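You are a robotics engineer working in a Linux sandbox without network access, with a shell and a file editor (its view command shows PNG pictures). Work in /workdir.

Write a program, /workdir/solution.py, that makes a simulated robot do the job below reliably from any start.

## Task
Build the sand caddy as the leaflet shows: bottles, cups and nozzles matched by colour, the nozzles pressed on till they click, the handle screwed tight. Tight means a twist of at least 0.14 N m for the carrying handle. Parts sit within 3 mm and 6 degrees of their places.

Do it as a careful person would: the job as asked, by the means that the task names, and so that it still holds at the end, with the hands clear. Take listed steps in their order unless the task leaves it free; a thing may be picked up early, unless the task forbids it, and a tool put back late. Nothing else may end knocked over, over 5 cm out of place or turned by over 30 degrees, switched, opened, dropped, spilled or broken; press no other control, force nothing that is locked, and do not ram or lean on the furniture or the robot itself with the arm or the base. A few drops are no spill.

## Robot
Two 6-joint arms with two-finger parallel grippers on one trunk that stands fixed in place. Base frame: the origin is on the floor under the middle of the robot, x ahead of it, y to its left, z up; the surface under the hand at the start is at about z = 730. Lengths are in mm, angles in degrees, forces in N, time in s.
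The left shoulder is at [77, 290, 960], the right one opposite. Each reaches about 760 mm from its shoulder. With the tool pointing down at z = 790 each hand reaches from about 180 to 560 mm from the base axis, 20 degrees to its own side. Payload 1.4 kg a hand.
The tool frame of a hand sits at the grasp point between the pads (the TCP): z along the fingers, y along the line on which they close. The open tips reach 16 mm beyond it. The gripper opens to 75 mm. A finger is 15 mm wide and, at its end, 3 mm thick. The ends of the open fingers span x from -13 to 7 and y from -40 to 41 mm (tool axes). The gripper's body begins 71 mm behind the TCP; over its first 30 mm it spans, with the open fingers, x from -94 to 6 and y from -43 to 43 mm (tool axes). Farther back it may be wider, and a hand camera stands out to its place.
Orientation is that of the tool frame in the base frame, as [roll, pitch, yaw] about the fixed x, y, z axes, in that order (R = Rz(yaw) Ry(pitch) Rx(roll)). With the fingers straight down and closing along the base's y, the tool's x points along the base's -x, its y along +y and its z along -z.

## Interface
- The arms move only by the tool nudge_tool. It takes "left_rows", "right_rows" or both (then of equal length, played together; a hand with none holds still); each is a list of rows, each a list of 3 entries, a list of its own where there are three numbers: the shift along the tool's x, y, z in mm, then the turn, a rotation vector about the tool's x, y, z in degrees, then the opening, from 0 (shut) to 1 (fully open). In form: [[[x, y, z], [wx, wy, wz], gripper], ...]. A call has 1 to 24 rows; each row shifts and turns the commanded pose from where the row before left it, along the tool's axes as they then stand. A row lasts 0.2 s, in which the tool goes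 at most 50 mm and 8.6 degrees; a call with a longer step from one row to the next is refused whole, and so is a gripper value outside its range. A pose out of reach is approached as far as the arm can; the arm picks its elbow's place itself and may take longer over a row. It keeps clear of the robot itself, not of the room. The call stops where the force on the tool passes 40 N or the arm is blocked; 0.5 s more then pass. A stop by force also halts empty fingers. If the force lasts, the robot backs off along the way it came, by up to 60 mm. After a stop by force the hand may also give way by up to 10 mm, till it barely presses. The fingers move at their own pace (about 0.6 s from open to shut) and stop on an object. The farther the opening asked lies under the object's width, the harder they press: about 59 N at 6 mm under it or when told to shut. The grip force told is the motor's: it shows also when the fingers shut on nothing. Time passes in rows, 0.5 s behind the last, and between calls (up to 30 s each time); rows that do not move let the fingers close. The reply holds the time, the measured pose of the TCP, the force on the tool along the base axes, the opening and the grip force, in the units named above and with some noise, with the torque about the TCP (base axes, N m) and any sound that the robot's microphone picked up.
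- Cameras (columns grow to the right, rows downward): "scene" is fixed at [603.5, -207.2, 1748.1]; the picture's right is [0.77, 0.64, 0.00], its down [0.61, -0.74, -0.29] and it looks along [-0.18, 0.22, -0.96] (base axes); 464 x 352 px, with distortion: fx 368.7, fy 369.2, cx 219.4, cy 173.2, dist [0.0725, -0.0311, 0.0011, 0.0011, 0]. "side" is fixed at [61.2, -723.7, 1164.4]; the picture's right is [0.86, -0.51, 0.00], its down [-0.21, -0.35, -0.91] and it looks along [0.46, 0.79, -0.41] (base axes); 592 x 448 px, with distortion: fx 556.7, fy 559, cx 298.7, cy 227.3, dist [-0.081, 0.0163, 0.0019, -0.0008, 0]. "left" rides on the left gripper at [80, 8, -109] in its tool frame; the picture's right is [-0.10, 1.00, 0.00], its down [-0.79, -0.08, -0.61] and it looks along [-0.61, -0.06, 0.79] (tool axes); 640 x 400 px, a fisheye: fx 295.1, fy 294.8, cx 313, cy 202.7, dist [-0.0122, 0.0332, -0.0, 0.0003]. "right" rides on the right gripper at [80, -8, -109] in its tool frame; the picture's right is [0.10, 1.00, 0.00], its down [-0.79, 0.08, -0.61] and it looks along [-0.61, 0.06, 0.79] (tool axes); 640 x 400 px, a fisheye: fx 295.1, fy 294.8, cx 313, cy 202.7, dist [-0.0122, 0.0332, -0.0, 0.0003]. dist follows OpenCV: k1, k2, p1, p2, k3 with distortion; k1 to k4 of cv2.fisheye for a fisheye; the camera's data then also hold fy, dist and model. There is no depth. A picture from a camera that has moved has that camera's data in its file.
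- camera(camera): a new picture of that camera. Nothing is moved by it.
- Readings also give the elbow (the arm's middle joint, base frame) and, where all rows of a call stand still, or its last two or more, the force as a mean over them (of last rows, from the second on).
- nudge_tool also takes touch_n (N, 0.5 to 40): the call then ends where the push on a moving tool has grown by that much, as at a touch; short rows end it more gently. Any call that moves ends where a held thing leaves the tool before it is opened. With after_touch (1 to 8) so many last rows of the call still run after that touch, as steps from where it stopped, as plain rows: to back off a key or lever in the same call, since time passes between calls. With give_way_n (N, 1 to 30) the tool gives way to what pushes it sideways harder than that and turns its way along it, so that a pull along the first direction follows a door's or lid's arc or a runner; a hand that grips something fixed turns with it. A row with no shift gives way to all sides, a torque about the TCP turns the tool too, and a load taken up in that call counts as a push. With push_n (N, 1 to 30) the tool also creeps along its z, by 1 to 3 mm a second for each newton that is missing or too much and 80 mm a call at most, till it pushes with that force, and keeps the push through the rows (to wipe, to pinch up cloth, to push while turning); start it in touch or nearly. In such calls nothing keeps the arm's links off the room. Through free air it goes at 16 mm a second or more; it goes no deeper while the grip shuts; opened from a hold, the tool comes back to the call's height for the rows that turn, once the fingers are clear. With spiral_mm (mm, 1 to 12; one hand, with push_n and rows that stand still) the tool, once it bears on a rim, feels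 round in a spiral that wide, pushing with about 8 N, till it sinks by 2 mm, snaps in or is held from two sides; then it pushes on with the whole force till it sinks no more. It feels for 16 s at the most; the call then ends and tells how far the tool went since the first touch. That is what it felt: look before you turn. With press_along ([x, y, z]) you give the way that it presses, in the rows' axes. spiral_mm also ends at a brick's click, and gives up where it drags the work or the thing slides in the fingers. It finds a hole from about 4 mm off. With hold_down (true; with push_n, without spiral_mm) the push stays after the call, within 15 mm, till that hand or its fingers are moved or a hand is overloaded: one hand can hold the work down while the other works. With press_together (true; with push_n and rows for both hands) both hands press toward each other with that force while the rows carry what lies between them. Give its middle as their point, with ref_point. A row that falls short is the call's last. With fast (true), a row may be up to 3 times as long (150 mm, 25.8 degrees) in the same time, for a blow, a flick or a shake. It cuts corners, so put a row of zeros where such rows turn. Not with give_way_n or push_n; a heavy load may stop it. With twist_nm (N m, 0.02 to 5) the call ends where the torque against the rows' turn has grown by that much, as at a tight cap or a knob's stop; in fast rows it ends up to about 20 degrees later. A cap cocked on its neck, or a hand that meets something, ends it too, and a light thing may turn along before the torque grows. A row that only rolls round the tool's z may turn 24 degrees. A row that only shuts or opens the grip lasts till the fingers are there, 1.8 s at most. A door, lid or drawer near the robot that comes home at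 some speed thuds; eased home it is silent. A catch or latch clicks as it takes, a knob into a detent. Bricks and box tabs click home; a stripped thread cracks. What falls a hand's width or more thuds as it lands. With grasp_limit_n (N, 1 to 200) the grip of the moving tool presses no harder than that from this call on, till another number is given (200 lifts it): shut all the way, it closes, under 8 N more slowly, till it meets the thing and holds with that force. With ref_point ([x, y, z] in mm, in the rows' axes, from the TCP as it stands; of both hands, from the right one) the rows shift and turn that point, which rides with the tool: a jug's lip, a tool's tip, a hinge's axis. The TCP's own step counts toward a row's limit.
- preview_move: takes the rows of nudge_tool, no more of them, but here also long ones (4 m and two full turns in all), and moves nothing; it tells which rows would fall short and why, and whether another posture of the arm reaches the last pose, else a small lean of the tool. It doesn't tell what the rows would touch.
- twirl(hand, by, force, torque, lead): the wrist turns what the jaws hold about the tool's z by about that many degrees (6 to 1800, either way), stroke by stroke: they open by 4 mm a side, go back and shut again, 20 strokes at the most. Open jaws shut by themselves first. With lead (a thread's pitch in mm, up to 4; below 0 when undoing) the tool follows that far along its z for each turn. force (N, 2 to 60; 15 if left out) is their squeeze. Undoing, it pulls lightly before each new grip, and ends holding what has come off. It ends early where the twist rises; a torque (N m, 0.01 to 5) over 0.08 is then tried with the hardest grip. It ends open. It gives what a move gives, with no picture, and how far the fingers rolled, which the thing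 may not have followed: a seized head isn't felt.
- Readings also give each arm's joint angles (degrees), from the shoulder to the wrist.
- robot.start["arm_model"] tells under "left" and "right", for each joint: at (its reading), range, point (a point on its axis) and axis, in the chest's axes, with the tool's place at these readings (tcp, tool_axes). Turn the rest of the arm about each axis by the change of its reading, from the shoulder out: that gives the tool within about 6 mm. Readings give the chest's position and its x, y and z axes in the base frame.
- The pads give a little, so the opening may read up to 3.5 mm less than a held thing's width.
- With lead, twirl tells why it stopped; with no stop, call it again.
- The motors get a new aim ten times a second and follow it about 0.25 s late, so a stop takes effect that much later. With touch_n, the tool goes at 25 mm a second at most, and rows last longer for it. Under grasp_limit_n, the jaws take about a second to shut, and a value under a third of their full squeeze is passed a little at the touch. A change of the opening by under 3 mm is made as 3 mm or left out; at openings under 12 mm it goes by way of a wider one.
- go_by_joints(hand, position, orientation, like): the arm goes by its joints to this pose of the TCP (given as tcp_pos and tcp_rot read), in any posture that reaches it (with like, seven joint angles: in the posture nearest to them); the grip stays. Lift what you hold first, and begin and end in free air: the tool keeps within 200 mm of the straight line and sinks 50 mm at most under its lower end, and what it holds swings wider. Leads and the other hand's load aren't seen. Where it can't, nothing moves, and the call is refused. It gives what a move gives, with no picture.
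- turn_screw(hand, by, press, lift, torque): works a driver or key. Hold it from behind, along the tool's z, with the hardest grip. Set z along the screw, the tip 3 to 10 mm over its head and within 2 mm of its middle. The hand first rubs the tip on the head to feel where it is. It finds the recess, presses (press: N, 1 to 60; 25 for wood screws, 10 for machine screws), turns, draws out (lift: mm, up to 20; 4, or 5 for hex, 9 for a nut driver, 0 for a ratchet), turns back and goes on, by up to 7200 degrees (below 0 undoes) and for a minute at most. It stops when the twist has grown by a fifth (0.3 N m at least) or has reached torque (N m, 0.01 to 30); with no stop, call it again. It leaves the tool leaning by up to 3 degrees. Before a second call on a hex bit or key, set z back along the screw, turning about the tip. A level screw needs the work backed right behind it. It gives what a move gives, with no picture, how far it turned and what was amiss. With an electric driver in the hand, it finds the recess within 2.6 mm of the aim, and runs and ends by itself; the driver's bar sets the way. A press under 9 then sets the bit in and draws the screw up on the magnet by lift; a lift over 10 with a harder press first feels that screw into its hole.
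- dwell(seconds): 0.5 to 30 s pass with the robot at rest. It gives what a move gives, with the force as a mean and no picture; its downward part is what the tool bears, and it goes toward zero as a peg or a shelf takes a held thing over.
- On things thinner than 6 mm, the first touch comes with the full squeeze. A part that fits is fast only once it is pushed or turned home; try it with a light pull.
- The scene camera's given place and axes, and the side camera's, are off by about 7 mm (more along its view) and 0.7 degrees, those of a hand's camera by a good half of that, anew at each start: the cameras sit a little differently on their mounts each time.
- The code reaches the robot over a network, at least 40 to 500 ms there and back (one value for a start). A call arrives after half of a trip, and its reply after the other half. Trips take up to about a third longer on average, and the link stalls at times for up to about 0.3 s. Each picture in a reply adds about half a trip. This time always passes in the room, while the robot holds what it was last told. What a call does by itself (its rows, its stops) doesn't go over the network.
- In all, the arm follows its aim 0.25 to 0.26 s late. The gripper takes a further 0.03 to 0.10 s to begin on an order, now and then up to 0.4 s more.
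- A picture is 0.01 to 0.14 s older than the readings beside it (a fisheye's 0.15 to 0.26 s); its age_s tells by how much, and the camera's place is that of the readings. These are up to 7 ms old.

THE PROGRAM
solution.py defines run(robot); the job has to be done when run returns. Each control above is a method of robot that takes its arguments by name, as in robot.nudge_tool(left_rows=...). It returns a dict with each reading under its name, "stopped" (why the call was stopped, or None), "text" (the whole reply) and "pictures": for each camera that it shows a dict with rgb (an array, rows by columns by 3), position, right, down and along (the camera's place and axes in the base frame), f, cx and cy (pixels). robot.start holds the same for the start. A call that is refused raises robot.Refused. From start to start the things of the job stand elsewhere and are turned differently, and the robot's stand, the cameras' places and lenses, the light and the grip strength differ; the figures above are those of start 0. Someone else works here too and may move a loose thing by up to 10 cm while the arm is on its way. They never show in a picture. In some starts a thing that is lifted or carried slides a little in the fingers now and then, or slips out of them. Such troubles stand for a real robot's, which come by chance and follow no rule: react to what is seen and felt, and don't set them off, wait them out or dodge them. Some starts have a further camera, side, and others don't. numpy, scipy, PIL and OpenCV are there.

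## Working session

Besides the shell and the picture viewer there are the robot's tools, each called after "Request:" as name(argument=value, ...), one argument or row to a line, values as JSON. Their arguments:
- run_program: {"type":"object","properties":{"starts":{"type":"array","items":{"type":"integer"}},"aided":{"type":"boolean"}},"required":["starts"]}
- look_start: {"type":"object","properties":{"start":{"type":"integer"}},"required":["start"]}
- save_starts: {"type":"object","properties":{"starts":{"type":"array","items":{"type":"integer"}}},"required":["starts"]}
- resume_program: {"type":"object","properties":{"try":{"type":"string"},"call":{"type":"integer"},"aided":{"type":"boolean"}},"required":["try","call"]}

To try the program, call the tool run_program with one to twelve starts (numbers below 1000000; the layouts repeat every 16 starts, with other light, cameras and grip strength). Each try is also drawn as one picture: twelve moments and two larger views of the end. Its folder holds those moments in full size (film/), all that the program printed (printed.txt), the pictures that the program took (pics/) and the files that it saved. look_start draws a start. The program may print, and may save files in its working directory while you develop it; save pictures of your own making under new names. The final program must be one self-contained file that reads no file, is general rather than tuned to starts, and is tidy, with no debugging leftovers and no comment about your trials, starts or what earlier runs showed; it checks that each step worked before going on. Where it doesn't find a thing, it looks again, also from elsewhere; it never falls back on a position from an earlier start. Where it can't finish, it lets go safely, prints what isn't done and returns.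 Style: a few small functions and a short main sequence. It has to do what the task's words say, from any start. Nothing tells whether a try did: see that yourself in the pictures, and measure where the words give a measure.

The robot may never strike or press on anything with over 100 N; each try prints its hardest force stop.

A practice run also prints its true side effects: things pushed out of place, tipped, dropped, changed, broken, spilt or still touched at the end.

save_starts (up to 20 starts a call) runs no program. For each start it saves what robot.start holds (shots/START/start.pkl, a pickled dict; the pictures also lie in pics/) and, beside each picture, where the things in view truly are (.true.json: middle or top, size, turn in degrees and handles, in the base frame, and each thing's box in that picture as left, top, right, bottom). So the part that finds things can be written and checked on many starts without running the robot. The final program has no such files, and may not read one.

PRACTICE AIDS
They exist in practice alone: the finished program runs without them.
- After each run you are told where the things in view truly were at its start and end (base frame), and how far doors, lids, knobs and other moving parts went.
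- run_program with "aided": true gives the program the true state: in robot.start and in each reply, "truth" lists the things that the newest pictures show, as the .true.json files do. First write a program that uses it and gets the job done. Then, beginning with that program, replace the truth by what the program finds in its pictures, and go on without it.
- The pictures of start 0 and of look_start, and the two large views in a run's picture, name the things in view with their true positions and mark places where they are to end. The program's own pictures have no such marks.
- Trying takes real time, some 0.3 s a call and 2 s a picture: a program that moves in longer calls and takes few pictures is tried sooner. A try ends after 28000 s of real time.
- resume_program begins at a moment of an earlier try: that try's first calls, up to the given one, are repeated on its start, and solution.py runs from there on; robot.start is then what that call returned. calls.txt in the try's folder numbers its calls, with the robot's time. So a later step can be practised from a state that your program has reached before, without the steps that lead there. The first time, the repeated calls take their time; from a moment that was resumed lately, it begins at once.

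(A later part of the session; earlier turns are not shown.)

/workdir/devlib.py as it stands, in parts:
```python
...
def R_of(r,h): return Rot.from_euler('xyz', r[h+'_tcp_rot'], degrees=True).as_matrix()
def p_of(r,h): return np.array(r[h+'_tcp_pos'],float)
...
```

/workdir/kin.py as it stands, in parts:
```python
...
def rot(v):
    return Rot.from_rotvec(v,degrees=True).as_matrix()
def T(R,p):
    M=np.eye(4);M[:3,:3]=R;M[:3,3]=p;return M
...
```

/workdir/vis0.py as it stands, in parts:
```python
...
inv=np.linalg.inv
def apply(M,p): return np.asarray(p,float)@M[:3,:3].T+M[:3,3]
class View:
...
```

View /workdir/pics/m.png

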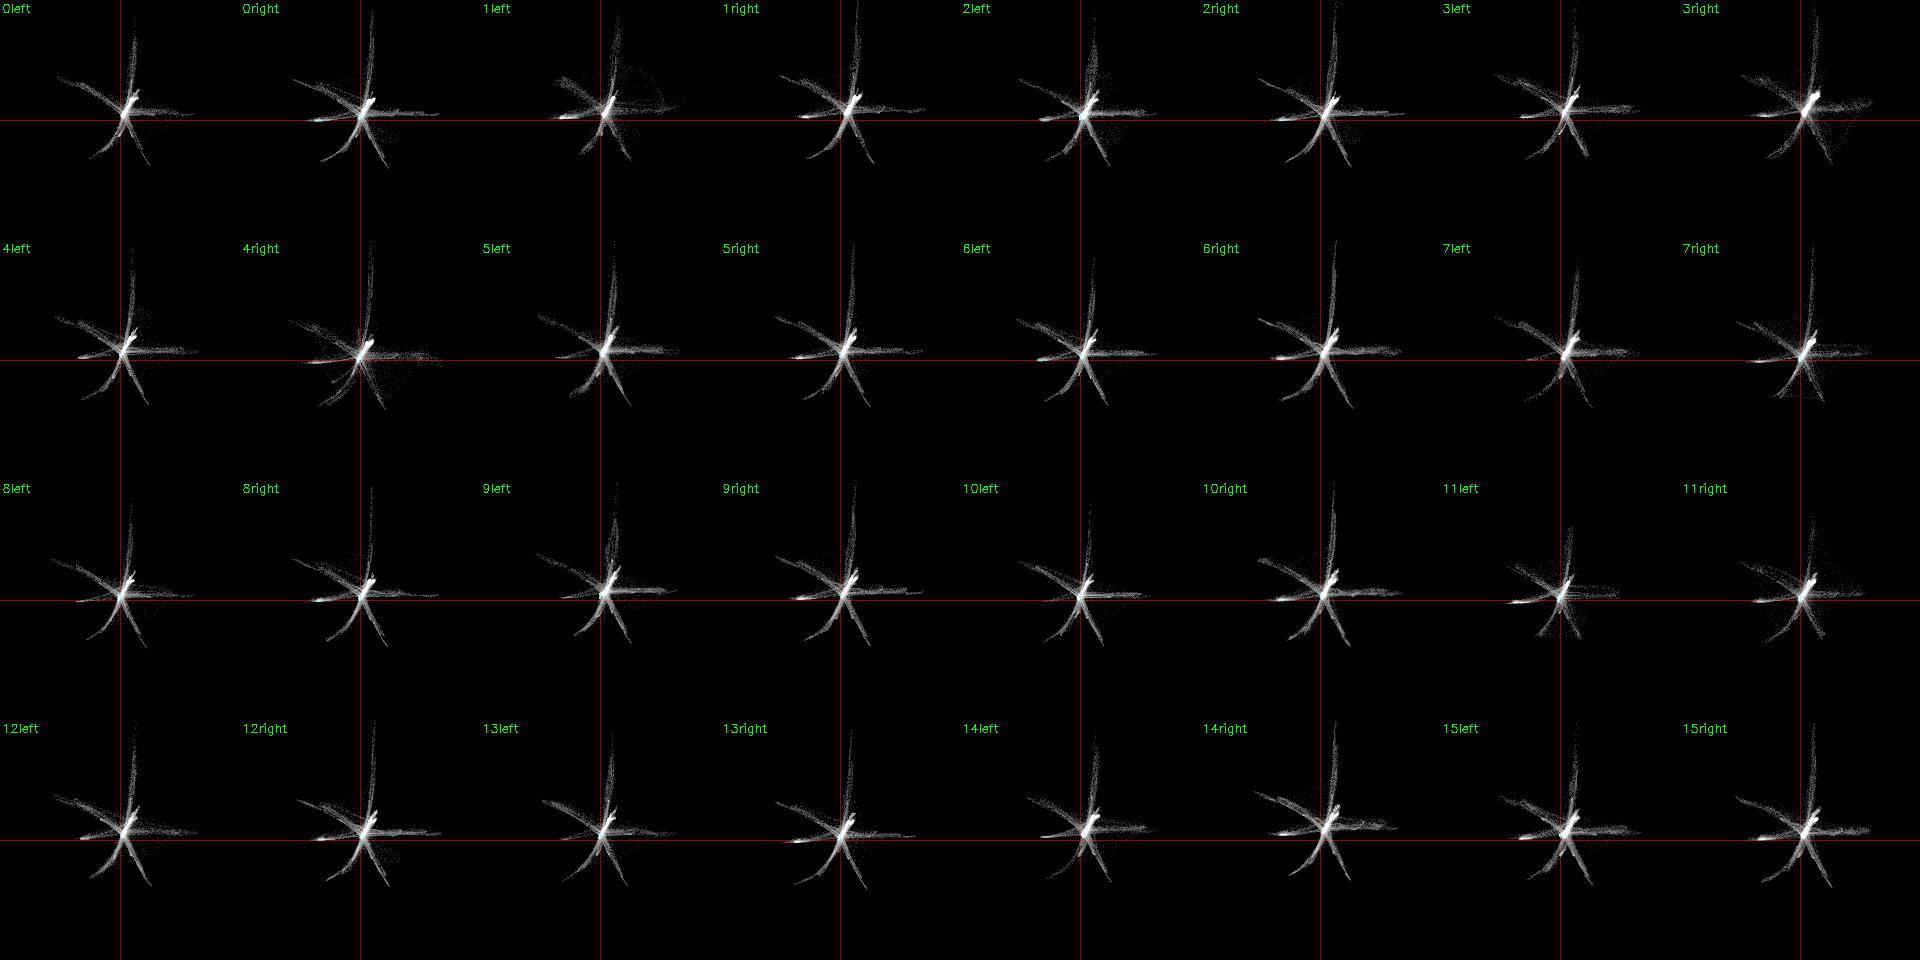

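View /workdir/pics/m2.png

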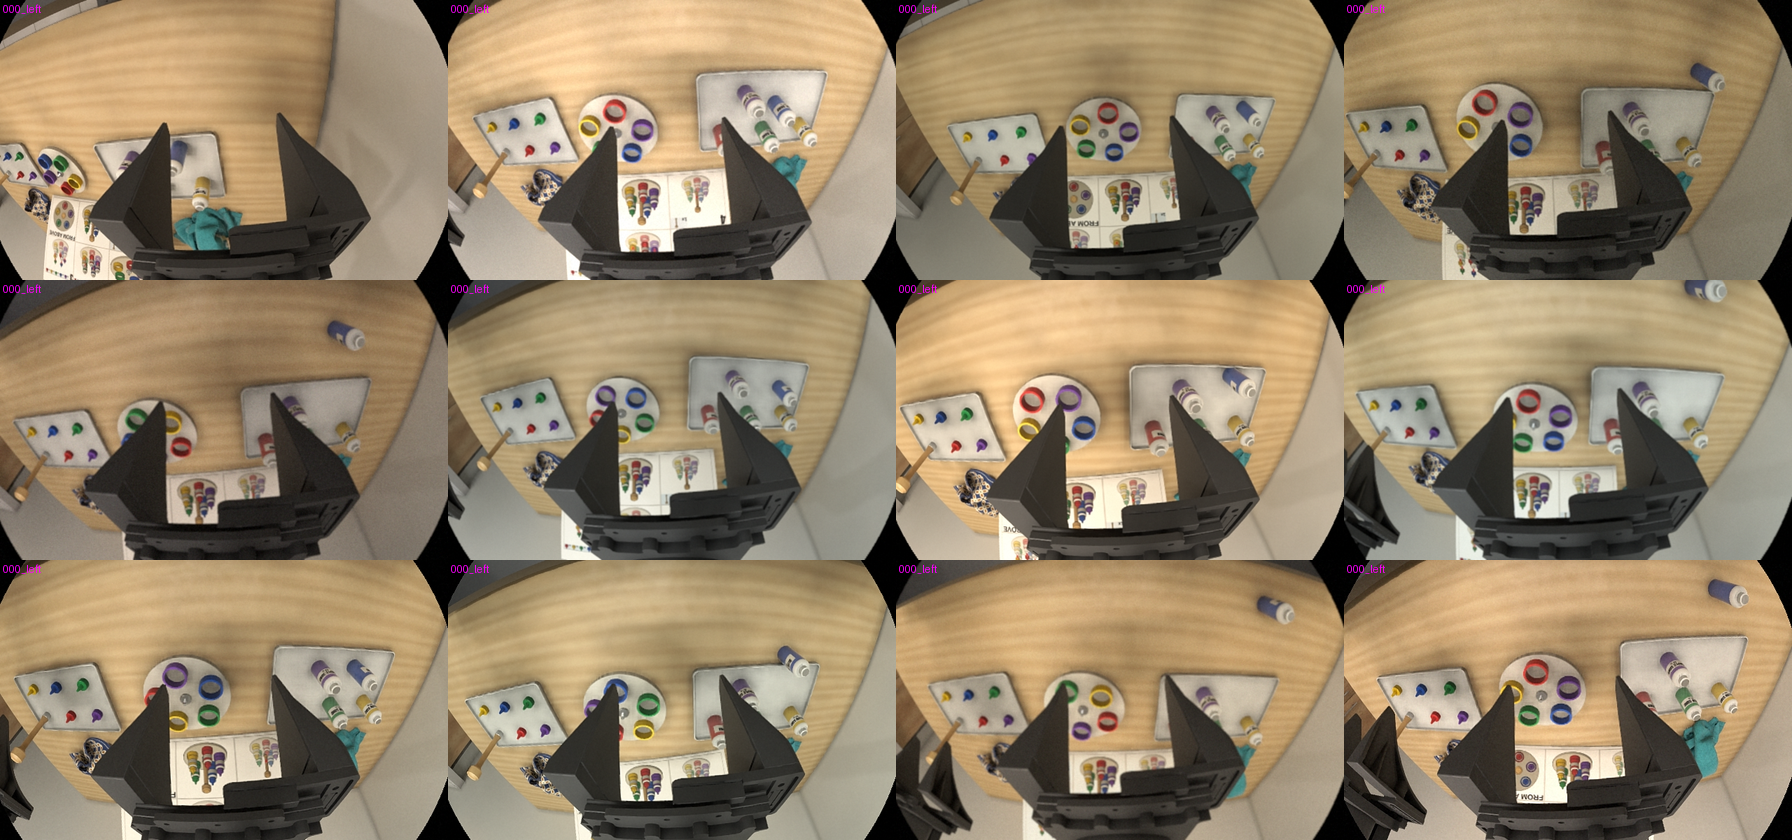

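```bash
cd /workdir; cat > vis1.py <<'E'
import numpy as np, cv2
from scipy.spatial.transform import Rotation as Rot
from scipy import ndimage
from kin import T, rot
from vis0 import View, apply, inv
COL=['red','yellow','green','blue','purple']
HUE={'red':(0,22),'yellow':(-82,11),'green':(-152,18),'blue':(120,24),'purple':(62,24),'wood':(-57,16)}
MINSAT={'red':.3,'yellow':.5,'green':.25,'blue':.22,'purple':.25,'wood':.25}
def prep(v):
    im=v.rgb.astype(np.float32)
    sm=cv2.GaussianBlur(im,(0,0),1.5)[::3,::3].reshape(-1,3); sm=sm[(sm.max(1)>30)&(sm.max(1)<245)]
    c=np.log((sm[:,[0,2]]+4)/(sm[:,[1]]+4)); m=np.array([.0,0.])
    for r in (.2,.14,.1,.07,.07): m=c[np.linalg.norm(c-m,axis=1)<r].mean(0)
    v.wb=m; v.im=im/np.exp([m[0],0,m[1]]).astype(np.float32)
    return v
def chroma(c):
    L=np.log(np.maximum(c,0)+6); return L[...,0]-L[...,1],L[...,2]-L[...,1]
def likeness(c,paint):
    u,w=chroma(c); h,tol=HUE[paint]
    d=(np.degrees(np.arctan2(w,u))-h+180)%360-180
    return np.clip(2-np.abs(d)/tol*1.2,0,1)*np.clip(np.hypot(u,w)/MINSAT[paint]*2-1,0,1)
def blobs(v,paint,amin=12):
    m=(likeness(cv2.GaussianBlur(v.im,(0,0),1),paint)>.7).astype(np.uint8)
    n,lab,st,cen=cv2.connectedComponentsWithStats(m)
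    return [(cen[i],st[i,4]) for i in range(1,n) if st[i,4]>=amin]
class Shape:
    """polyline of (r,z,paint of the face that starts here)"""
    def __init__(s,pts,step=2.0):
        P=np.array([p[:2] for p in pts],float); s.a=P[:-1]; s.b=P[1:]; s.paint=[p[2] for p in pts[:-1]]; s.P=P
    def hit(s,o,d):
        # nearest hit of rays o+t d; returns t, face
        a,e=s.a,s.b-s.a
        dz=d[:,2:3]; dz=np.where(np.abs(dz)<1e-6,1e-6,dz)
        # along the face: z=a_z+u e_z, r=a_r+u e_r; the ray's xy at that z is p+u q
        t0=(a[:,1]-o[2])/dz; t1=e[:,1]/dz
        px,py=o[0]+t0*d[:,:1],o[1]+t0*d[:,1:2]; qx,qy=t1*d[:,:1],t1*d[:,1:2]
        A=qx*qx+qy*qy-e[:,0]**2; B=px*qx+py*qy-a[:,0]*e[:,0]; C=px*px+py*py-a[:,0]**2
        with np.errstate(all='ignore'):
            root=np.sqrt(B*B-A*C); u=np.stack([(-B+root)/A,(-B-root)/A]); t=t0+u*t1
            t=np.where((u>=0)&(u<=1)&(t>0),t,np.inf).min(0)
        return t.min(1),t.argmin(1)
    def lines(s,o,step):
        pts=[];tan=[]
        rho=np.hypot(o[0],o[1]); f0=np.arctan2(o[1],o[0])
        for r,z in s.P:
            if r<.5: continue
            f=f0+np.linspace(0,2*np.pi,max(8,int(2*np.pi*r/step)),endpoint=False)
            pts.append(np.c_[r*np.cos(f),r*np.sin(f),np.full(len(f),z)]); tan.append(np.c_[-np.sin(f),np.cos(f),0*f])
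        for (r0,z0),(r1,z1) in zip(s.a,s.b):
            n=int(abs(z1-z0)/step)
            if n<1: continue
            c=(r0+(r1-r0)/(z1-z0)*(o[2]-z0))/rho
            if abs(c)>=1: continue
            for f in (f0+np.arccos(c),f0-np.arccos(c)):
                A=np.array([r0*np.cos(f),r0*np.sin(f),z0]);B=np.array([r1*np.cos(f),r1*np.sin(f),z1])
                pts.append(A+(B-A)*((np.arange(n)+.5)/n)[:,None]); tan.append(np.tile((B-A)/np.linalg.norm(B-A),(n,1)))
        return np.vstack(pts),np.vstack(tan)
def cast(bodies,d):
    """bodies: list of (shape,pose in camera frame); d rays in the camera frame -> paint, body, depth"""
    best=np.full(len(d),np.inf); paint=np.full(len(d),'',dtype='U8'); who=np.full(len(d),-1)
    for i,(s,M) in enumerate(bodies):
        W=inv(M); t,f=s.hit(W[:3,3],d@W[:3,:3].T); m=t<best
        best[m]=t[m]; paint[m]=np.array(s.paint)[f[m]]; who[m]=i
    return paint,who,best
def outline(v,bodies,which,step=2.0,paints=None):
    out=[]
    for i in which:
        s,M=bodies[i]; p,t=s.lines(inv(M)[:3,3],step)
        P=apply(M,p); Tn=t@M[:3,:3].T; n=np.cross(P,Tn); n/=np.linalg.norm(n,axis=1)[:,None]
        pa,wa,da=cast(bodies,P-.03*n); pb,wb,db=cast(bodies,P+.03*n)
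        ok=paints or list(HUE)
        ina=(wa==i)&np.isin(pa,ok)&(np.abs(da-1)<.03); inb=(wb==i)&np.isin(pb,ok)&(np.abs(db-1)<.03)
        keep=(pa!=pb)&(ina|inb); n[~ina]*=-1; paint=np.where(ina,pa,pb)
        uv=v.px(P); tt=v.px(P+.1*Tn)-uv; nn=np.c_[tt[:,1],-tt[:,0]]; nn/=np.linalg.norm(nn,axis=1)[:,None]+1e-12
        nn*=np.sign(((v.px(P+.1*n)-uv)*nn).sum(1))[:,None]
        h,w=v.rgb.shape[:2]; keep&=(uv[:,0]>4)&(uv[:,0]<w-5)&(uv[:,1]>4)&(uv[:,1]<h-5)&(P[:,2]>0)
        out.append(dict(body=np.full(keep.sum(),i),p=p[keep],uv=uv[keep],n=nn[keep],paint=paint[keep]))
    return {k:np.concatenate([o[k] for o in out]) for k in out[0]}
LUM=.4
def edges(v,o,reach):
    ts=np.arange(-reach-4,reach+4.01,.5); n=o['n']; tg=np.c_[-n[:,1],n[:,0]]
    if not len(n): return np.zeros(0),np.zeros(0)
    prof=0
    for k in(-1,0,1):
        xy=(o['uv'][:,None]+k*tg[:,None]+ts[None,:,None]*n[:,None]).astype(np.float32)
        prof=prof+cv2.remap(v.im,xy[...,0],xy[...,1],cv2.INTER_CUBIC,borderMode=cv2.BORDER_REPLICATE)/3
    y=prof.mean(2,keepdims=True); f=prof-(1-LUM)*y
    D=np.linalg.norm(ndimage.gaussian_filter1d(f,1.6,axis=1,order=1,mode='nearest'),axis=2)*2
    sm=ndimage.gaussian_filter1d(prof,1.5,axis=1,mode='nearest'); like=np.ones(D.shape)
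    for p in set(o['paint']):
        if p in HUE: like[o['paint']==p]=likeness(sm[o['paint']==p],p)
    u,w=chroma(sm); sat=np.hypot(u,w)
    dark=(sm.max(2)<65)&(sat<.22)
    c=slice(8,-8); 
    inside=like[:,4:-12]; outside=like[:,13:-3]*np.clip(sat[:,13:-3]/(sat[:,4:-12]+1e-6)*2-.6,0,1)
    gate=inside*np.where(np.isin(o['paint'],list(HUE))[:,None],1-.9*outside,1)
    peak=(D[:,c]>=D[:,7:-9])&(D[:,c]>D[:,9:-7])
    S=np.sqrt(D[:,c])*gate*peak*(1-.4*(ts[c]/reach)**2)
    j=S.argmax(1); i=np.arange(len(j)); a,b,cc=D[i,j+7],D[i,j+8],D[i,j+9]
    off=ts[j+8]+.25*(a-cc)/np.minimum(a-2*b+cc,-1e-6)
    good=(S[i,j]>0)&(gate[i,j]>.4)&(b>2.5)&~dark[i,j+14]
    return np.where(good,off,0),good*np.clip(b/8,0,1)
def draw(v,o,off,w,s=3,box=None):
    im=cv2.resize(v.rgb,None,fx=s,fy=s,interpolation=cv2.INTER_CUBIC)[...,::-1].copy()
    for uv,n,f,ww in zip(o['uv'],o['n'],off,w):
        a=((uv+.5)*s-.5).round().astype(int); b=((uv+n*f+.5)*s-.5).round().astype(int)
        cv2.circle(im,tuple(a.tolist()),1,(255,255,255) if ww>0 else (0,0,0),-1)
        if ww>0: cv2.line(im,tuple(a.tolist()),tuple(b.tolist()),(255,255,0),1)
    if box is None:
        lo=np.maximum(o['uv'].min(0)-12,0);hi=o['uv'].max(0)+12; box=(*lo,*hi)
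    x0,y0,x1,y1=[int(b*s) for b in box]
    return im[y0:y1,x0:x1]
def tile(ims,cols,path='pics/m.png'):
    h=max(i.shape[0] for i in ims);w=max(i.shape[1] for i in ims); M=np.zeros((h*((len(ims)+cols-1)//cols),w*cols,3),np.uint8)
    for k,i in enumerate(ims): M[k//cols*h:k//cols*h+i.shape[0],k%cols*w:k%cols*w+i.shape[1]]=i
    cv2.imwrite(path,M)
def delta(x): return T(rot(x[3:6]),x[:3])
def fit(v,scene,x0,sigma,which,reaches=(8,5,3,2,2),step=2.0,paints=None):
    """scene(x)->bodies in the camera frame"""
    x=np.array(x0,float); x0=x.copy(); sigma=np.array(sigma,float)
    for reach in reaches:
        o=outline(v,scene(x),which,step,paints); off,w=edges(v,o,reach); tgt=o['uv']+o['n']*off[:,None]
        def res(x):
            M=np.array([b[1] for b in scene(x)])[o['body']]
            return ((v.px(np.einsum('nij,nj->ni',M[:,:3,:3],o['p'])+M[:,:3,3])-tgt)*o['n']).sum(1)
        r=res(x); Jm=np.array([(res(x+e*.01)-r)/.01 for e in np.eye(len(x))]).T; dx=np.zeros(len(x))
        for sc in (reach,reach/2,reach/4,reach/4):
            ww=w/(1+((r+Jm@dx)/sc)**2)**2/(sc*1.5)**2
            H=Jm.T@(Jm*ww[:,None])+np.diag(sigma**-2); dx=-np.linalg.solve(H,Jm.T@(ww*r)+(x-x0)/sigma**2)
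        x=x+dx
    r=res(x); inl=(w>0)&(np.abs(r)<1)
    return x,dict(o=o,off=off,w=w,r=r,inl=inl.mean() if len(r) else 0,rms=np.sqrt(np.mean(r[inl]**2)) if inl.any() else 9,cov=inv(H),n=inl.sum())
E
cat > t4.py <<'E'
import pickle,numpy as np,time
from vis1 import *; from devlib import *
from scipy.optimize import least_squares
np.set_printoptions(precision=2,suppress=True,linewidth=200)
log=pickle.load(open('runs/003_start0/log.pkl','rb'))
def caddy(g):
    Rc,ro,ri,zt,zd=g
    b=[]
    for k,c in enumerate(COL):
        a=np.radians(72*k)
        b.append((Shape([(ro,zd,c),(ro,zt-.5,c),(ro-.5,zt,c),(ri+.5,zt,c),(ri,zt-.5,c),(ri,zd,c)]),T(np.eye(3),[Rc*np.cos(a),Rc*np.sin(a),0])))
    return b
g0=np.array([56,21.5,18,28,12.]); ims=[]; data=[]
for i,r in enumerate(log):
    if i not in (1,2,3,4,5,6,7,8,9,27,28,29,30,31): continue
    h=list(r['pictures'])[0]; v=prep(View(r['pictures'][h]))
    cen=[];
    best=None
    for yaw in range(0,360,6):
        C=inv(v.pose)@T(rot([0,0,yaw]),[512,38,730]); uv=np.array([v.px(apply(C@M,[0,0,20])) for s,M in caddy(g0)])
        if not cen: cen=[np.array([b[0] for b in blobs(v,c,150)]) for c in COL]
        near=np.array([c[np.linalg.norm(c-u,axis=1).argmin()] for c,u in zip(cen,uv)])
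        e=np.linalg.norm(near-uv-(near-uv).mean(0))
        if best is None or e<best[0]: best=(e,yaw,near,C)
    e,yaw,near,C=best
    x=least_squares(lambda x:np.r_[(np.array([v.px(apply(delta(x)@C@M,[0,0,20])) for s,M in caddy(g0)])-near).ravel()/3,x/5],np.zeros(6),loss='soft_l1').x
    C=delta(x)@C
    t=time.time()
    x,f=fit(v,lambda x:[(s,C@delta(x)@M) for s,M in caddy(g0)],np.zeros(6),[10]*6,range(5),(12,8,5,3,2,2))
    C=C@delta(x); print(i,h,yaw,f['inl'].round(2),f['rms'].round(2),f['n'],np.sqrt(np.diag(f['cov'])),round(time.time()-t,2))
    ims.append(draw(v,f['o'],f['off'],f['w'],2)); data.append((i,h,v,C))
tile(ims[:12],4); pickle.dump(data,open('cal0.pkl','wb'))
E
python3 t4.py
```

```text
1 left 300 0.78 0.45 513 [0.14 0.11 0.24 0.19 0.15 0.07] 0.08
2 left 300 0.78 0.49 500 [0.16 0.12 0.19 0.15 0.13 0.07] 0.08
3 left 300 0.61 0.48 399 [0.16 0.11 0.18 0.13 0.12 0.07] 0.08
4 left 300 0.5 0.51 289 [0.21 0.16 0.16 0.14 0.1  0.1 ] 0.08
5 left 300 0.57 0.5 315 [0.15 0.1  0.12 0.09 0.09 0.07] 0.07
6 left 294 0.71 0.5 462 [0.19 0.08 0.19 0.15 0.11 0.09] 0.08
7 left 300 0.7 0.47 460 [0.11 0.15 0.17 0.11 0.12 0.07] 0.08
8 left 300 0.86 0.43 555 [0.18 0.13 0.29 0.2  0.18 0.08] 0.07
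9 left 300 0.71 0.47 280 [0.33 0.23 0.14 0.09 0.1  0.12] 0.06
27 right 300 0.72 0.49 477 [0.07 0.18 0.19 0.14 0.12 0.07] 0.07
28 right 300 0.45 0.47 242 [0.09 0.2  0.13 0.11 0.11 0.09] 0.07
29 right 300 0.59 0.48 388 [0.12 0.13 0.16 0.13 0.12 0.07] 0.08
30 right 300 0.68 0.48 445 [0.08 0.14 0.16 0.12 0.13 0.07] 0.08
31 right 300 0.46 0.5 295 [0.08 0.18 0.18 0.19 0.15 0.09] 0.08
```

View /workdir/pics/m.png

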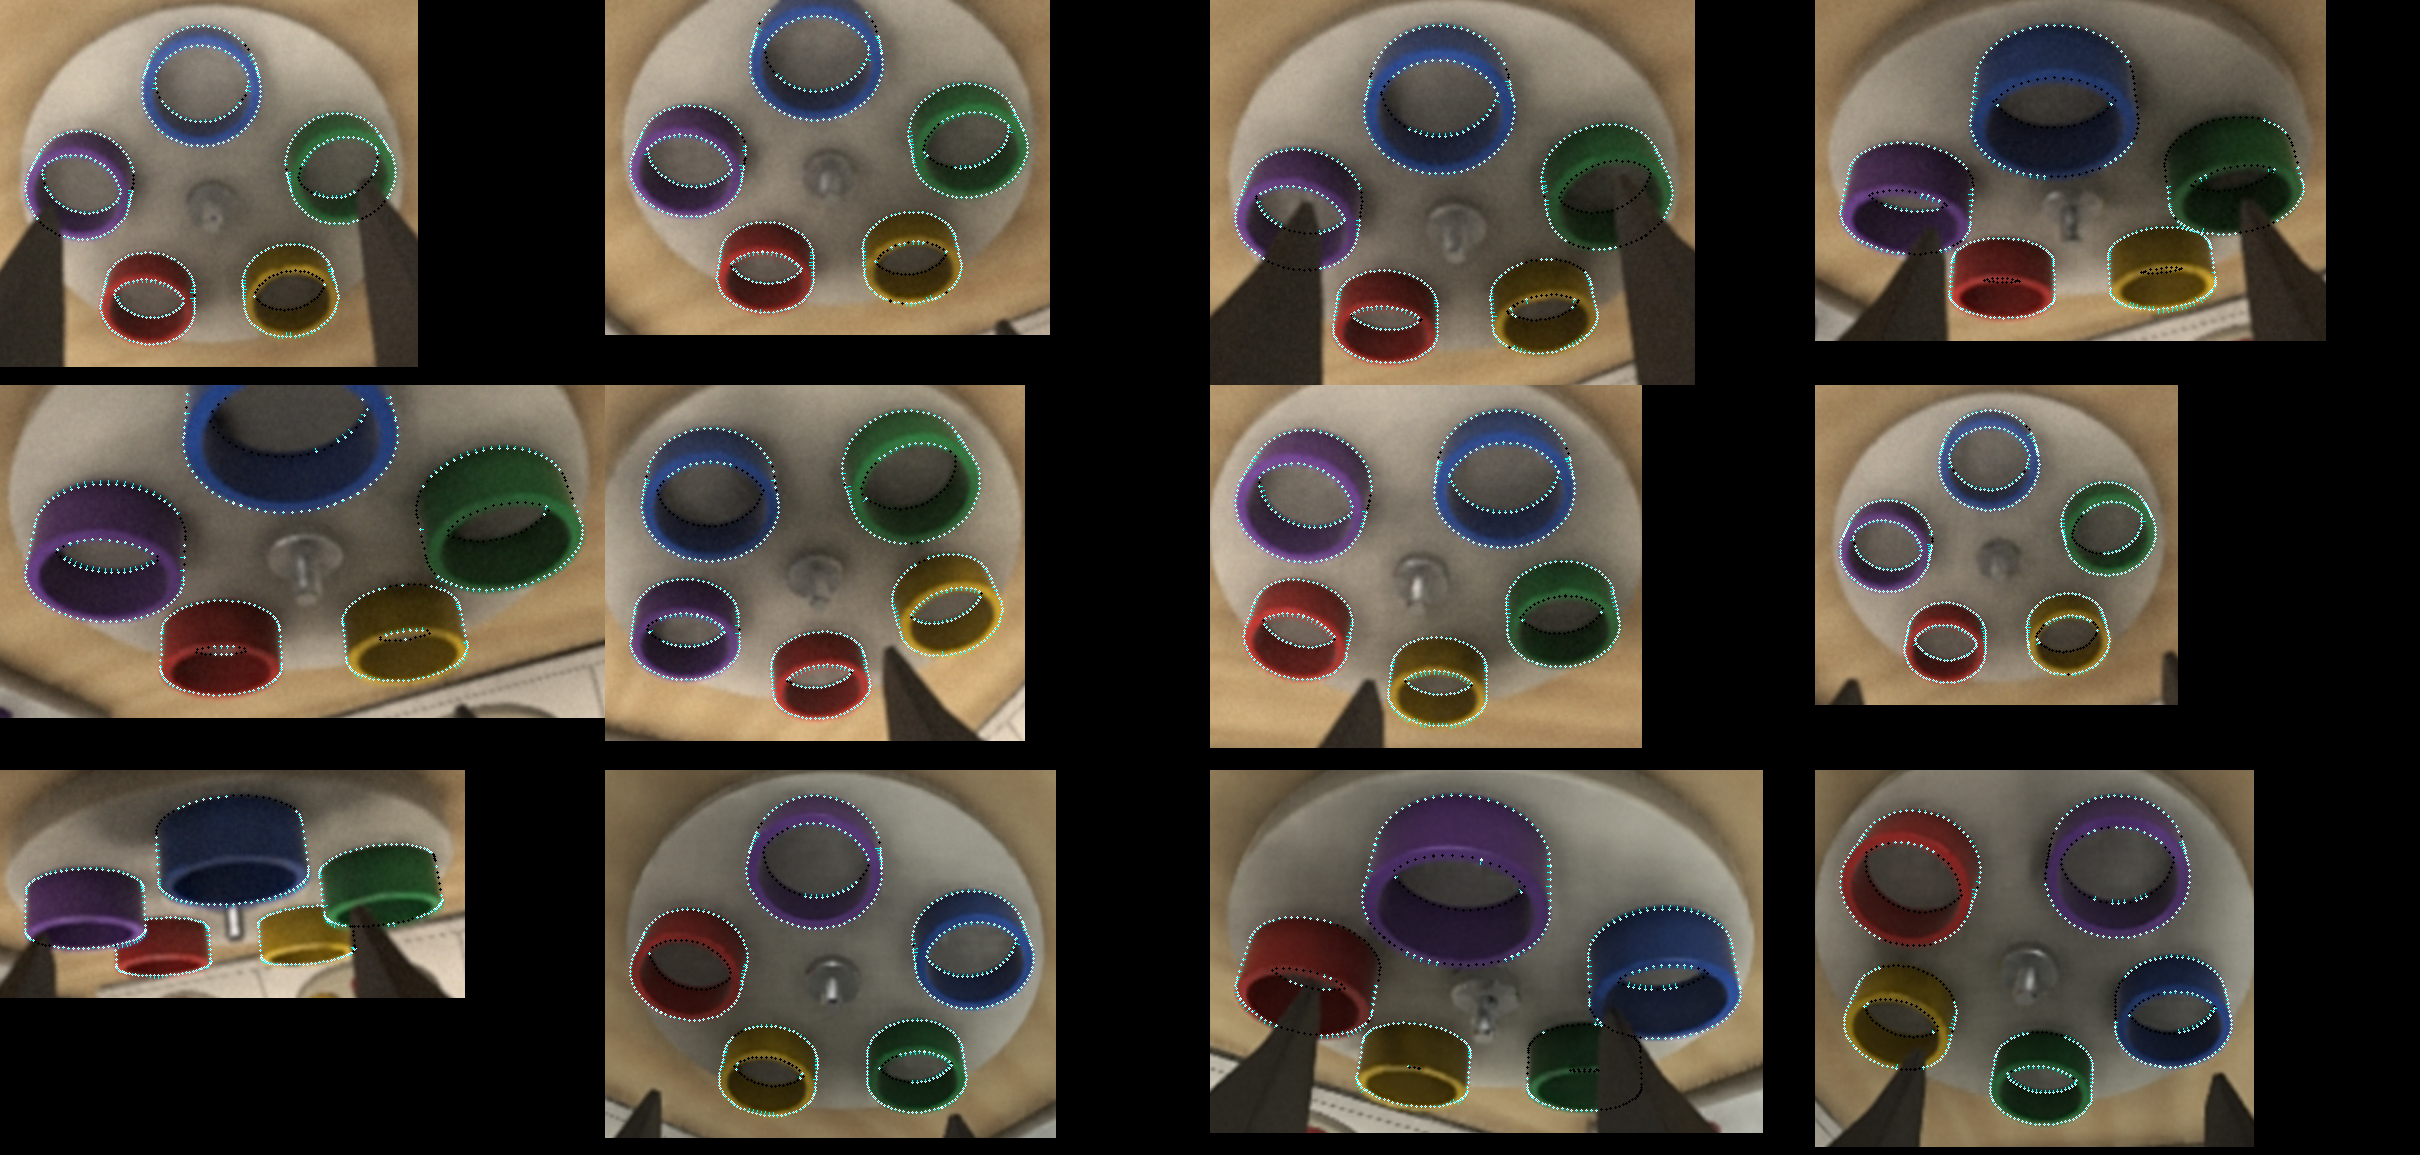

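```bash
cd /workdir; sed -i 's/dark=(sm.max(2)<65)&(sat<.22)/dark=(sm.max(2)<DARK)\&(sat<.22)/; s/^LUM=.4/LUM=.4; DARK=45/' vis1.py; cat > t5.py <<'E'
import pickle,numpy as np,time
from vis1 import *; from devlib import *
import vis1
from scipy.spatial import cKDTree
np.set_printoptions(precision=2,suppress=True,linewidth=200)
log=pickle.load(open('runs/003_start0/log.pkl','rb'))
data=pickle.load(open('cal0.pkl','rb'))
G=dict(Rc=56,ro=21.5,ri=18,zt=28,zd=12.,ch=.5,yaw=298,cx=512,cy=38, br=16.8,bs=54,bb=1.5, nr=12.5,nh=12.5,nc=1,nb=5.3,nt=2.5,nH=31)
def scene(G,tr):
    g=type('g',(),G); b=[]
    C=T(rot([0,0,g.yaw]),[g.cx,g.cy,730])
    for k,c in enumerate(COL):
        a=np.radians(72*k)
        b.append((Shape([(g.ro,g.zd,c),(g.ro,g.zt-g.ch,c),(g.ro-g.ch,g.zt,c),(g.ri+g.ch,g.zt,c),(g.ri,g.zt-g.ch,c),(g.ri,g.zd,c)]),C@T(np.eye(3),[g.Rc*np.cos(a),g.Rc*np.sin(a),0])))
    for c in COL:
        t=tr[c+' sand bottle']; b.append((Shape([(0,.01,c),(g.br-g.bb,0,c),(g.br,g.bb,c),(g.br,g.bs,'white'),(17,61,'white'),(15,65,'white'),(10,67,'white'),(10,76,'white'),(8,77,'white'),(0,77.01,'')]),T(np.eye(3),[*t['centre'][:2],t['foot_top_z'][0]])))
    for c in COL:
        t=tr[c+' nozzle']; b.append((Shape([(g.nr,0,c),(g.nr,g.nh-g.nc,c),(g.nr-g.nc,g.nh,c),(g.nb,g.nh+.01,c),(g.nt,g.nH,c),(0,g.nH+.01,'')]),T(np.eye(3),[*t['centre'][:2],734])))
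    return b
tr0={t['name']:t for t in log[0]['truth']}
views=[]
C0=T(rot([0,0,298]),[512,38,730])
for i,h,v,C in data: views.append([i,h,v,C@inv(C0)])
for i in (10,11,12,13,14,19,20,21,22):
    h=list(log[i]['pictures'])[0]; v=prep(View(log[i]['pictures'][h])); views.append([i,h,v,inv(v.pose)])
def which(i): return range(15) if i<23 else range(10)
for it in range(6):
    S=scene(G,tr0); A=np.zeros((len(G),len(G))); B=np.zeros(len(G)); ims=[]
    for w_ in views:
        i,h,v,W=w_
        x,f=fit(v,lambda x:[(s,delta(x)@W@M) for s,M in S],np.zeros(6),[10]*6,which(i),(30,25,20,15,12,8,5,3,2) if it==0 and i in(10,11,12,13,14,19,20,21,22) else (5,3,2),step=1.5)
        W=w_[3]=delta(x)@W
        o=f['o']; tgt=o['uv']+o['n']*f['off'][:,None]
        def res(S,W):
            o2=outline(v,[(s,W@M) for s,M in S],which(i),.5); d,j=cKDTree(np.c_[o2['uv'],o2['n']*3]).query(np.c_[tgt,o['n']*3]); return ((o2['uv'][j]-tgt)*o2['n'][j]).sum(1),d
        r,d=res(S,W); ww=f['w']*(d<2.5)/(1+(r/.7)**2)**2
        Jg=np.array([np.clip((res(scene({**G,k:G[k]+.2},tr0),W)[0]-r)/.2,-5,5) for k in G]).T
        M=np.array([W@b[1] for b in S])[o['body']]; P=np.einsum('nij,nj->ni',M[:,:3,:3],o['p'])+M[:,:3,3]
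        Jx=np.array([((v.px(apply(delta(e*.01),P))-v.px(P))*o['n']).sum(1)/.01 for e in np.eye(6)]).T
        sw=np.sqrt(ww)[:,None]; Q,_=np.linalg.qr(Jx*sw); Jg=Jg*sw; Jg-=Q@(Q.T@Jg); A+=Jg.T@Jg; B+=Jg.T@(r*sw[:,0])
        if it==5: print(i,h,round(f['inl'],2),round(f['rms'],2),f['n']); 
        if i in(11,21,22,13,5,28): ims.append(draw(v,o,f['off'],f['w'],2,(100,0,540,260)))
    dg=-np.linalg.solve(A+np.eye(len(G))*3,B)
    for k,d in zip(G,dg): G[k]+=d
    print({k:round(float(x),2) for k,x in G.items()})
tile(ims,2); pickle.dump((G,views),open('cal1.pkl','wb'))
for i,h,v,W in views:
    E=inv(v.pose)@inv(W); X=T(R_of(log[i],h),p_of(log[i],h)); Xt=inv(W)@inv(v.pose)@X
    print(i,h,np.array(log[i][h+'_joint angles'])[[0,1,3,4,5,6]],'tcp err',Xt[:3,3]-X[:3,3],'rot tool',Rot.from_matrix(X[:3,:3].T@Xt[:3,:3]).as_rotvec(degrees=True))
E
time python3 t5.py
```

```text
{'Rc': 56.0, 'ro': 21.21, 'ri': 17.82, 'zt': 28.8, 'zd': 12.68, 'ch': -0.65, 'yaw': 297.87, 'cx': 512.05, 'cy': 37.83, 'br': 16.4, 'bs': 56.18, 'bb': 1.86, 'nr': 12.29, 'nh': 12.34, 'nc': 1.36, 'nb': 5.38, 'nt': 2.2, 'nH': 30.21}
{'Rc': 55.99, 'ro': 21.09, 'ri': 17.76, 'zt': 30.0, 'zd': 13.2, 'ch': -0.36, 'yaw': 297.83, 'cx': 512.05, 'cy': 37.76, 'br': 16.27, 'bs': 57.56, 'bb': 1.85, 'nr': 12.22, 'nh': 12.38, 'nc': 1.59, 'nb': 5.44, 'nt': 2.13, 'nH': 29.89}
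{'Rc': 55.99, 'ro': 21.04, 'ri': 17.75, 'zt': 30.65, 'zd': 13.56, 'ch': -0.29, 'yaw': 297.81, 'cx': 512.07, 'cy': 37.73, 'br': 16.21, 'bs': 58.47, 'bb': 1.47, 'nr': 12.18, 'nh': 12.39, 'nc': 1.63, 'nb': 5.46, 'nt': 2.17, 'nH': 29.7}
{'Rc': 56.0, 'ro': 21.02, 'ri': 17.75, 'zt': 31.01, 'zd': 13.8, 'ch': -0.26, 'yaw': 297.8, 'cx': 512.09, 'cy': 37.72, 'br': 16.18, 'bs': 58.99, 'bb': 1.1, 'nr': 12.16, 'nh': 12.43, 'nc': 1.66, 'nb': 5.49, 'nt': 2.16, 'nH': 29.6}
{'Rc': 56.0, 'ro': 21.02, 'ri': 17.76, 'zt': 31.19, 'zd': 13.91, 'ch': -0.25, 'yaw': 297.8, 'cx': 512.09, 'cy': 37.72, 'br': 16.17, 'bs': 59.19, 'bb': 1.01, 'nr': 12.16, 'nh': 12.49, 'nc': 1.71, 'nb': 5.49, 'nt': 2.16, 'nH': 29.56}
1 left 0.8 0.3 1332
2 left 0.91 0.29 1369
3 left 0.79 0.31 1246
4 left 0.86 0.32 1142
5 left 0.89 0.31 1126
6 left 0.8 0.28 1045
7 left 0.89 0.28 1446
8 left 0.88 0.29 1415
9 left 0.91 0.35 1007
27 right 0.79 0.23 1237
28 right 0.67 0.3 858
29 right 0.83 0.25 1259
30 right 0.87 0.25 1187
31 right 0.77 0.26 1110
10 left 0.71 0.38 952
11 left 0.79 0.36 882
12 left 0.73 0.36 862
13 left 0.69 0.35 1010
14 left 0.84 0.32 1057
19 right 0.88 0.31 1072
20 right 0.88 0.36 832
21 right 0.89 0.37 825
22 right 0.82 0.38 752
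{'Rc': 55.99, 'ro': 21.01, 'ri': 17.77, 'zt': 31.29, 'zd': 13.96, 'ch': -0.25, 'yaw': 297.8, 'cx': 512.08, 'cy': 37.73, 'br': 16.17, 'bs': 59.27, 'bb': 0.99, 'nr': 12.15, 'nh': 12.52, 'nc': 1.75, 'nb': 5.49, 'nt': 2.17, 'nH': 29.53}
1 left [30.4 67.4 25.8 82.1 89.6  4.3] tcp err [-9.14 10.88 -9.13] rot tool [-0.62  5.87 -1.22]
2 left [30.6 40.2 78.5 42.2 91.2  4.5] tcp err [24.28 -6.2  13.4 ] rot tool [-0.18 -1.16 -1.28]
3 left [30.5 51.5 67.5 50.4 91.   4.4] tcp err [ 3.95  4.43 -3.84] rot tool [-0.53  2.47 -1.08]
4 left [30.9 36.9 98.9 15.  92.2  4.4] tcp err [ 4.56  6.28 -6.52] rot tool [-0.56  2.53 -1.13]
5 left [32.4 36.9 99.   4.2 93.7  4.6] tcp err [ 5.67  6.41 -7.09] rot tool [-0.6   2.51 -0.85]
6 left [ 29.6  41.   79.7  41.9  78.3 -34.7] tcp err [ 1.88  2.34 -4.75] rot tool [ 0.86  2.13 -1.51]
7 left [ 31.7  42.3  77.1  45.5 103.6  43.6] tcp err [ 5.82  8.58 -4.54] rot tool [-1.83  2.03 -0.42]
8 left [30.5 48.4 49.7 70.7 91.1  4.5] tcp err [ 4.53  3.1  -3.92] rot tool [-0.5   2.66 -1.09]
9 left [ 34.9  27.3 126.6 -18.3  95.8   6. ] tcp err [ 7.27  5.8  -6.39] rot tool [-0.65  2.36 -0.77]
27 right [36.7 56.5 49.4 53.2 90.3  1.3] tcp err [-4.71 -6.55 -1.41] rot tool [2.89 2.38 1.2 ]
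28 right [36.7 50.9 77.2 22.8 90.7  1.4] tcp err [-4.16 -6.58 -5.93] rot tool [2.81 2.55 1.25]
29 right [ 35.8  60.3  46.4  56.5  78.  -37.2] tcp err [-4.37 -7.8  -1.71] rot tool [0.65 4.26 1.58]
30 right [ 37.4  59.8  46.9  55.9 101.5  35.6] tcp err [-3.8  -4.38 -1.12] rot tool [ 3.51 -0.18  0.76]
31 right [37.1 74.9 17.9 75.7 96.7 23.8] tcp err [-16.57 -13.11 -12.68] rot tool [4.84 3.   0.4 ]
10 left [  3.5  11.8 118.   30.7  92.6   6.9] tcp err [ 2.18  0.01 -3.72] rot tool [-0.17  2.45 -0.99]
11 left [  4.5   7.2 140.7  -7.   94.8   6.9] tcp err [ 2.75  1.94 -6.7 ] rot tool [-0.26  2.41 -1.18]
12 left [  6.1   6.3 154.4 -25.3  96.7   7. ] tcp err [ 3.51  1.85 -6.57] rot tool [-0.26  2.16 -1.03]
13 left [ 2.1 35.  85.5 58.6 90.2  5.8] tcp err [ 3.51 -0.36 -1.09] rot tool [-0.02  2.03 -1.04]
14 left [ 18.2  -1.4 119.1  20.  105.1  15.9] tcp err [ 4.21  4.09 -6.45] rot tool [-0.74  2.53 -0.46]
19 right [  8.7  19.3 111.   29.3  92.6   8.2] tcp err [-4.66  0.96 -0.76] rot tool [2.73 1.84 1.07]
20 right [  7.8  35.2 102.3  31.7  91.6   7.9] tcp err [-4.69  1.21  0.76] rot tool [3.03 1.65 0.98]
21 right [  9.9  20.5 138.2 -17.4  95.9   7.9] tcp err [-3.76 -1.62 -5.51] rot tool [2.29 2.04 1.47]
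22 right [ 7.2 45.8 86.4 47.  90.4  7.4] tcp err [-2.9   1.51  2.63] rot tool [3.23 1.5  0.97]
real	4m45.594s
user	4m45.757s
sys	0m0.228s
```

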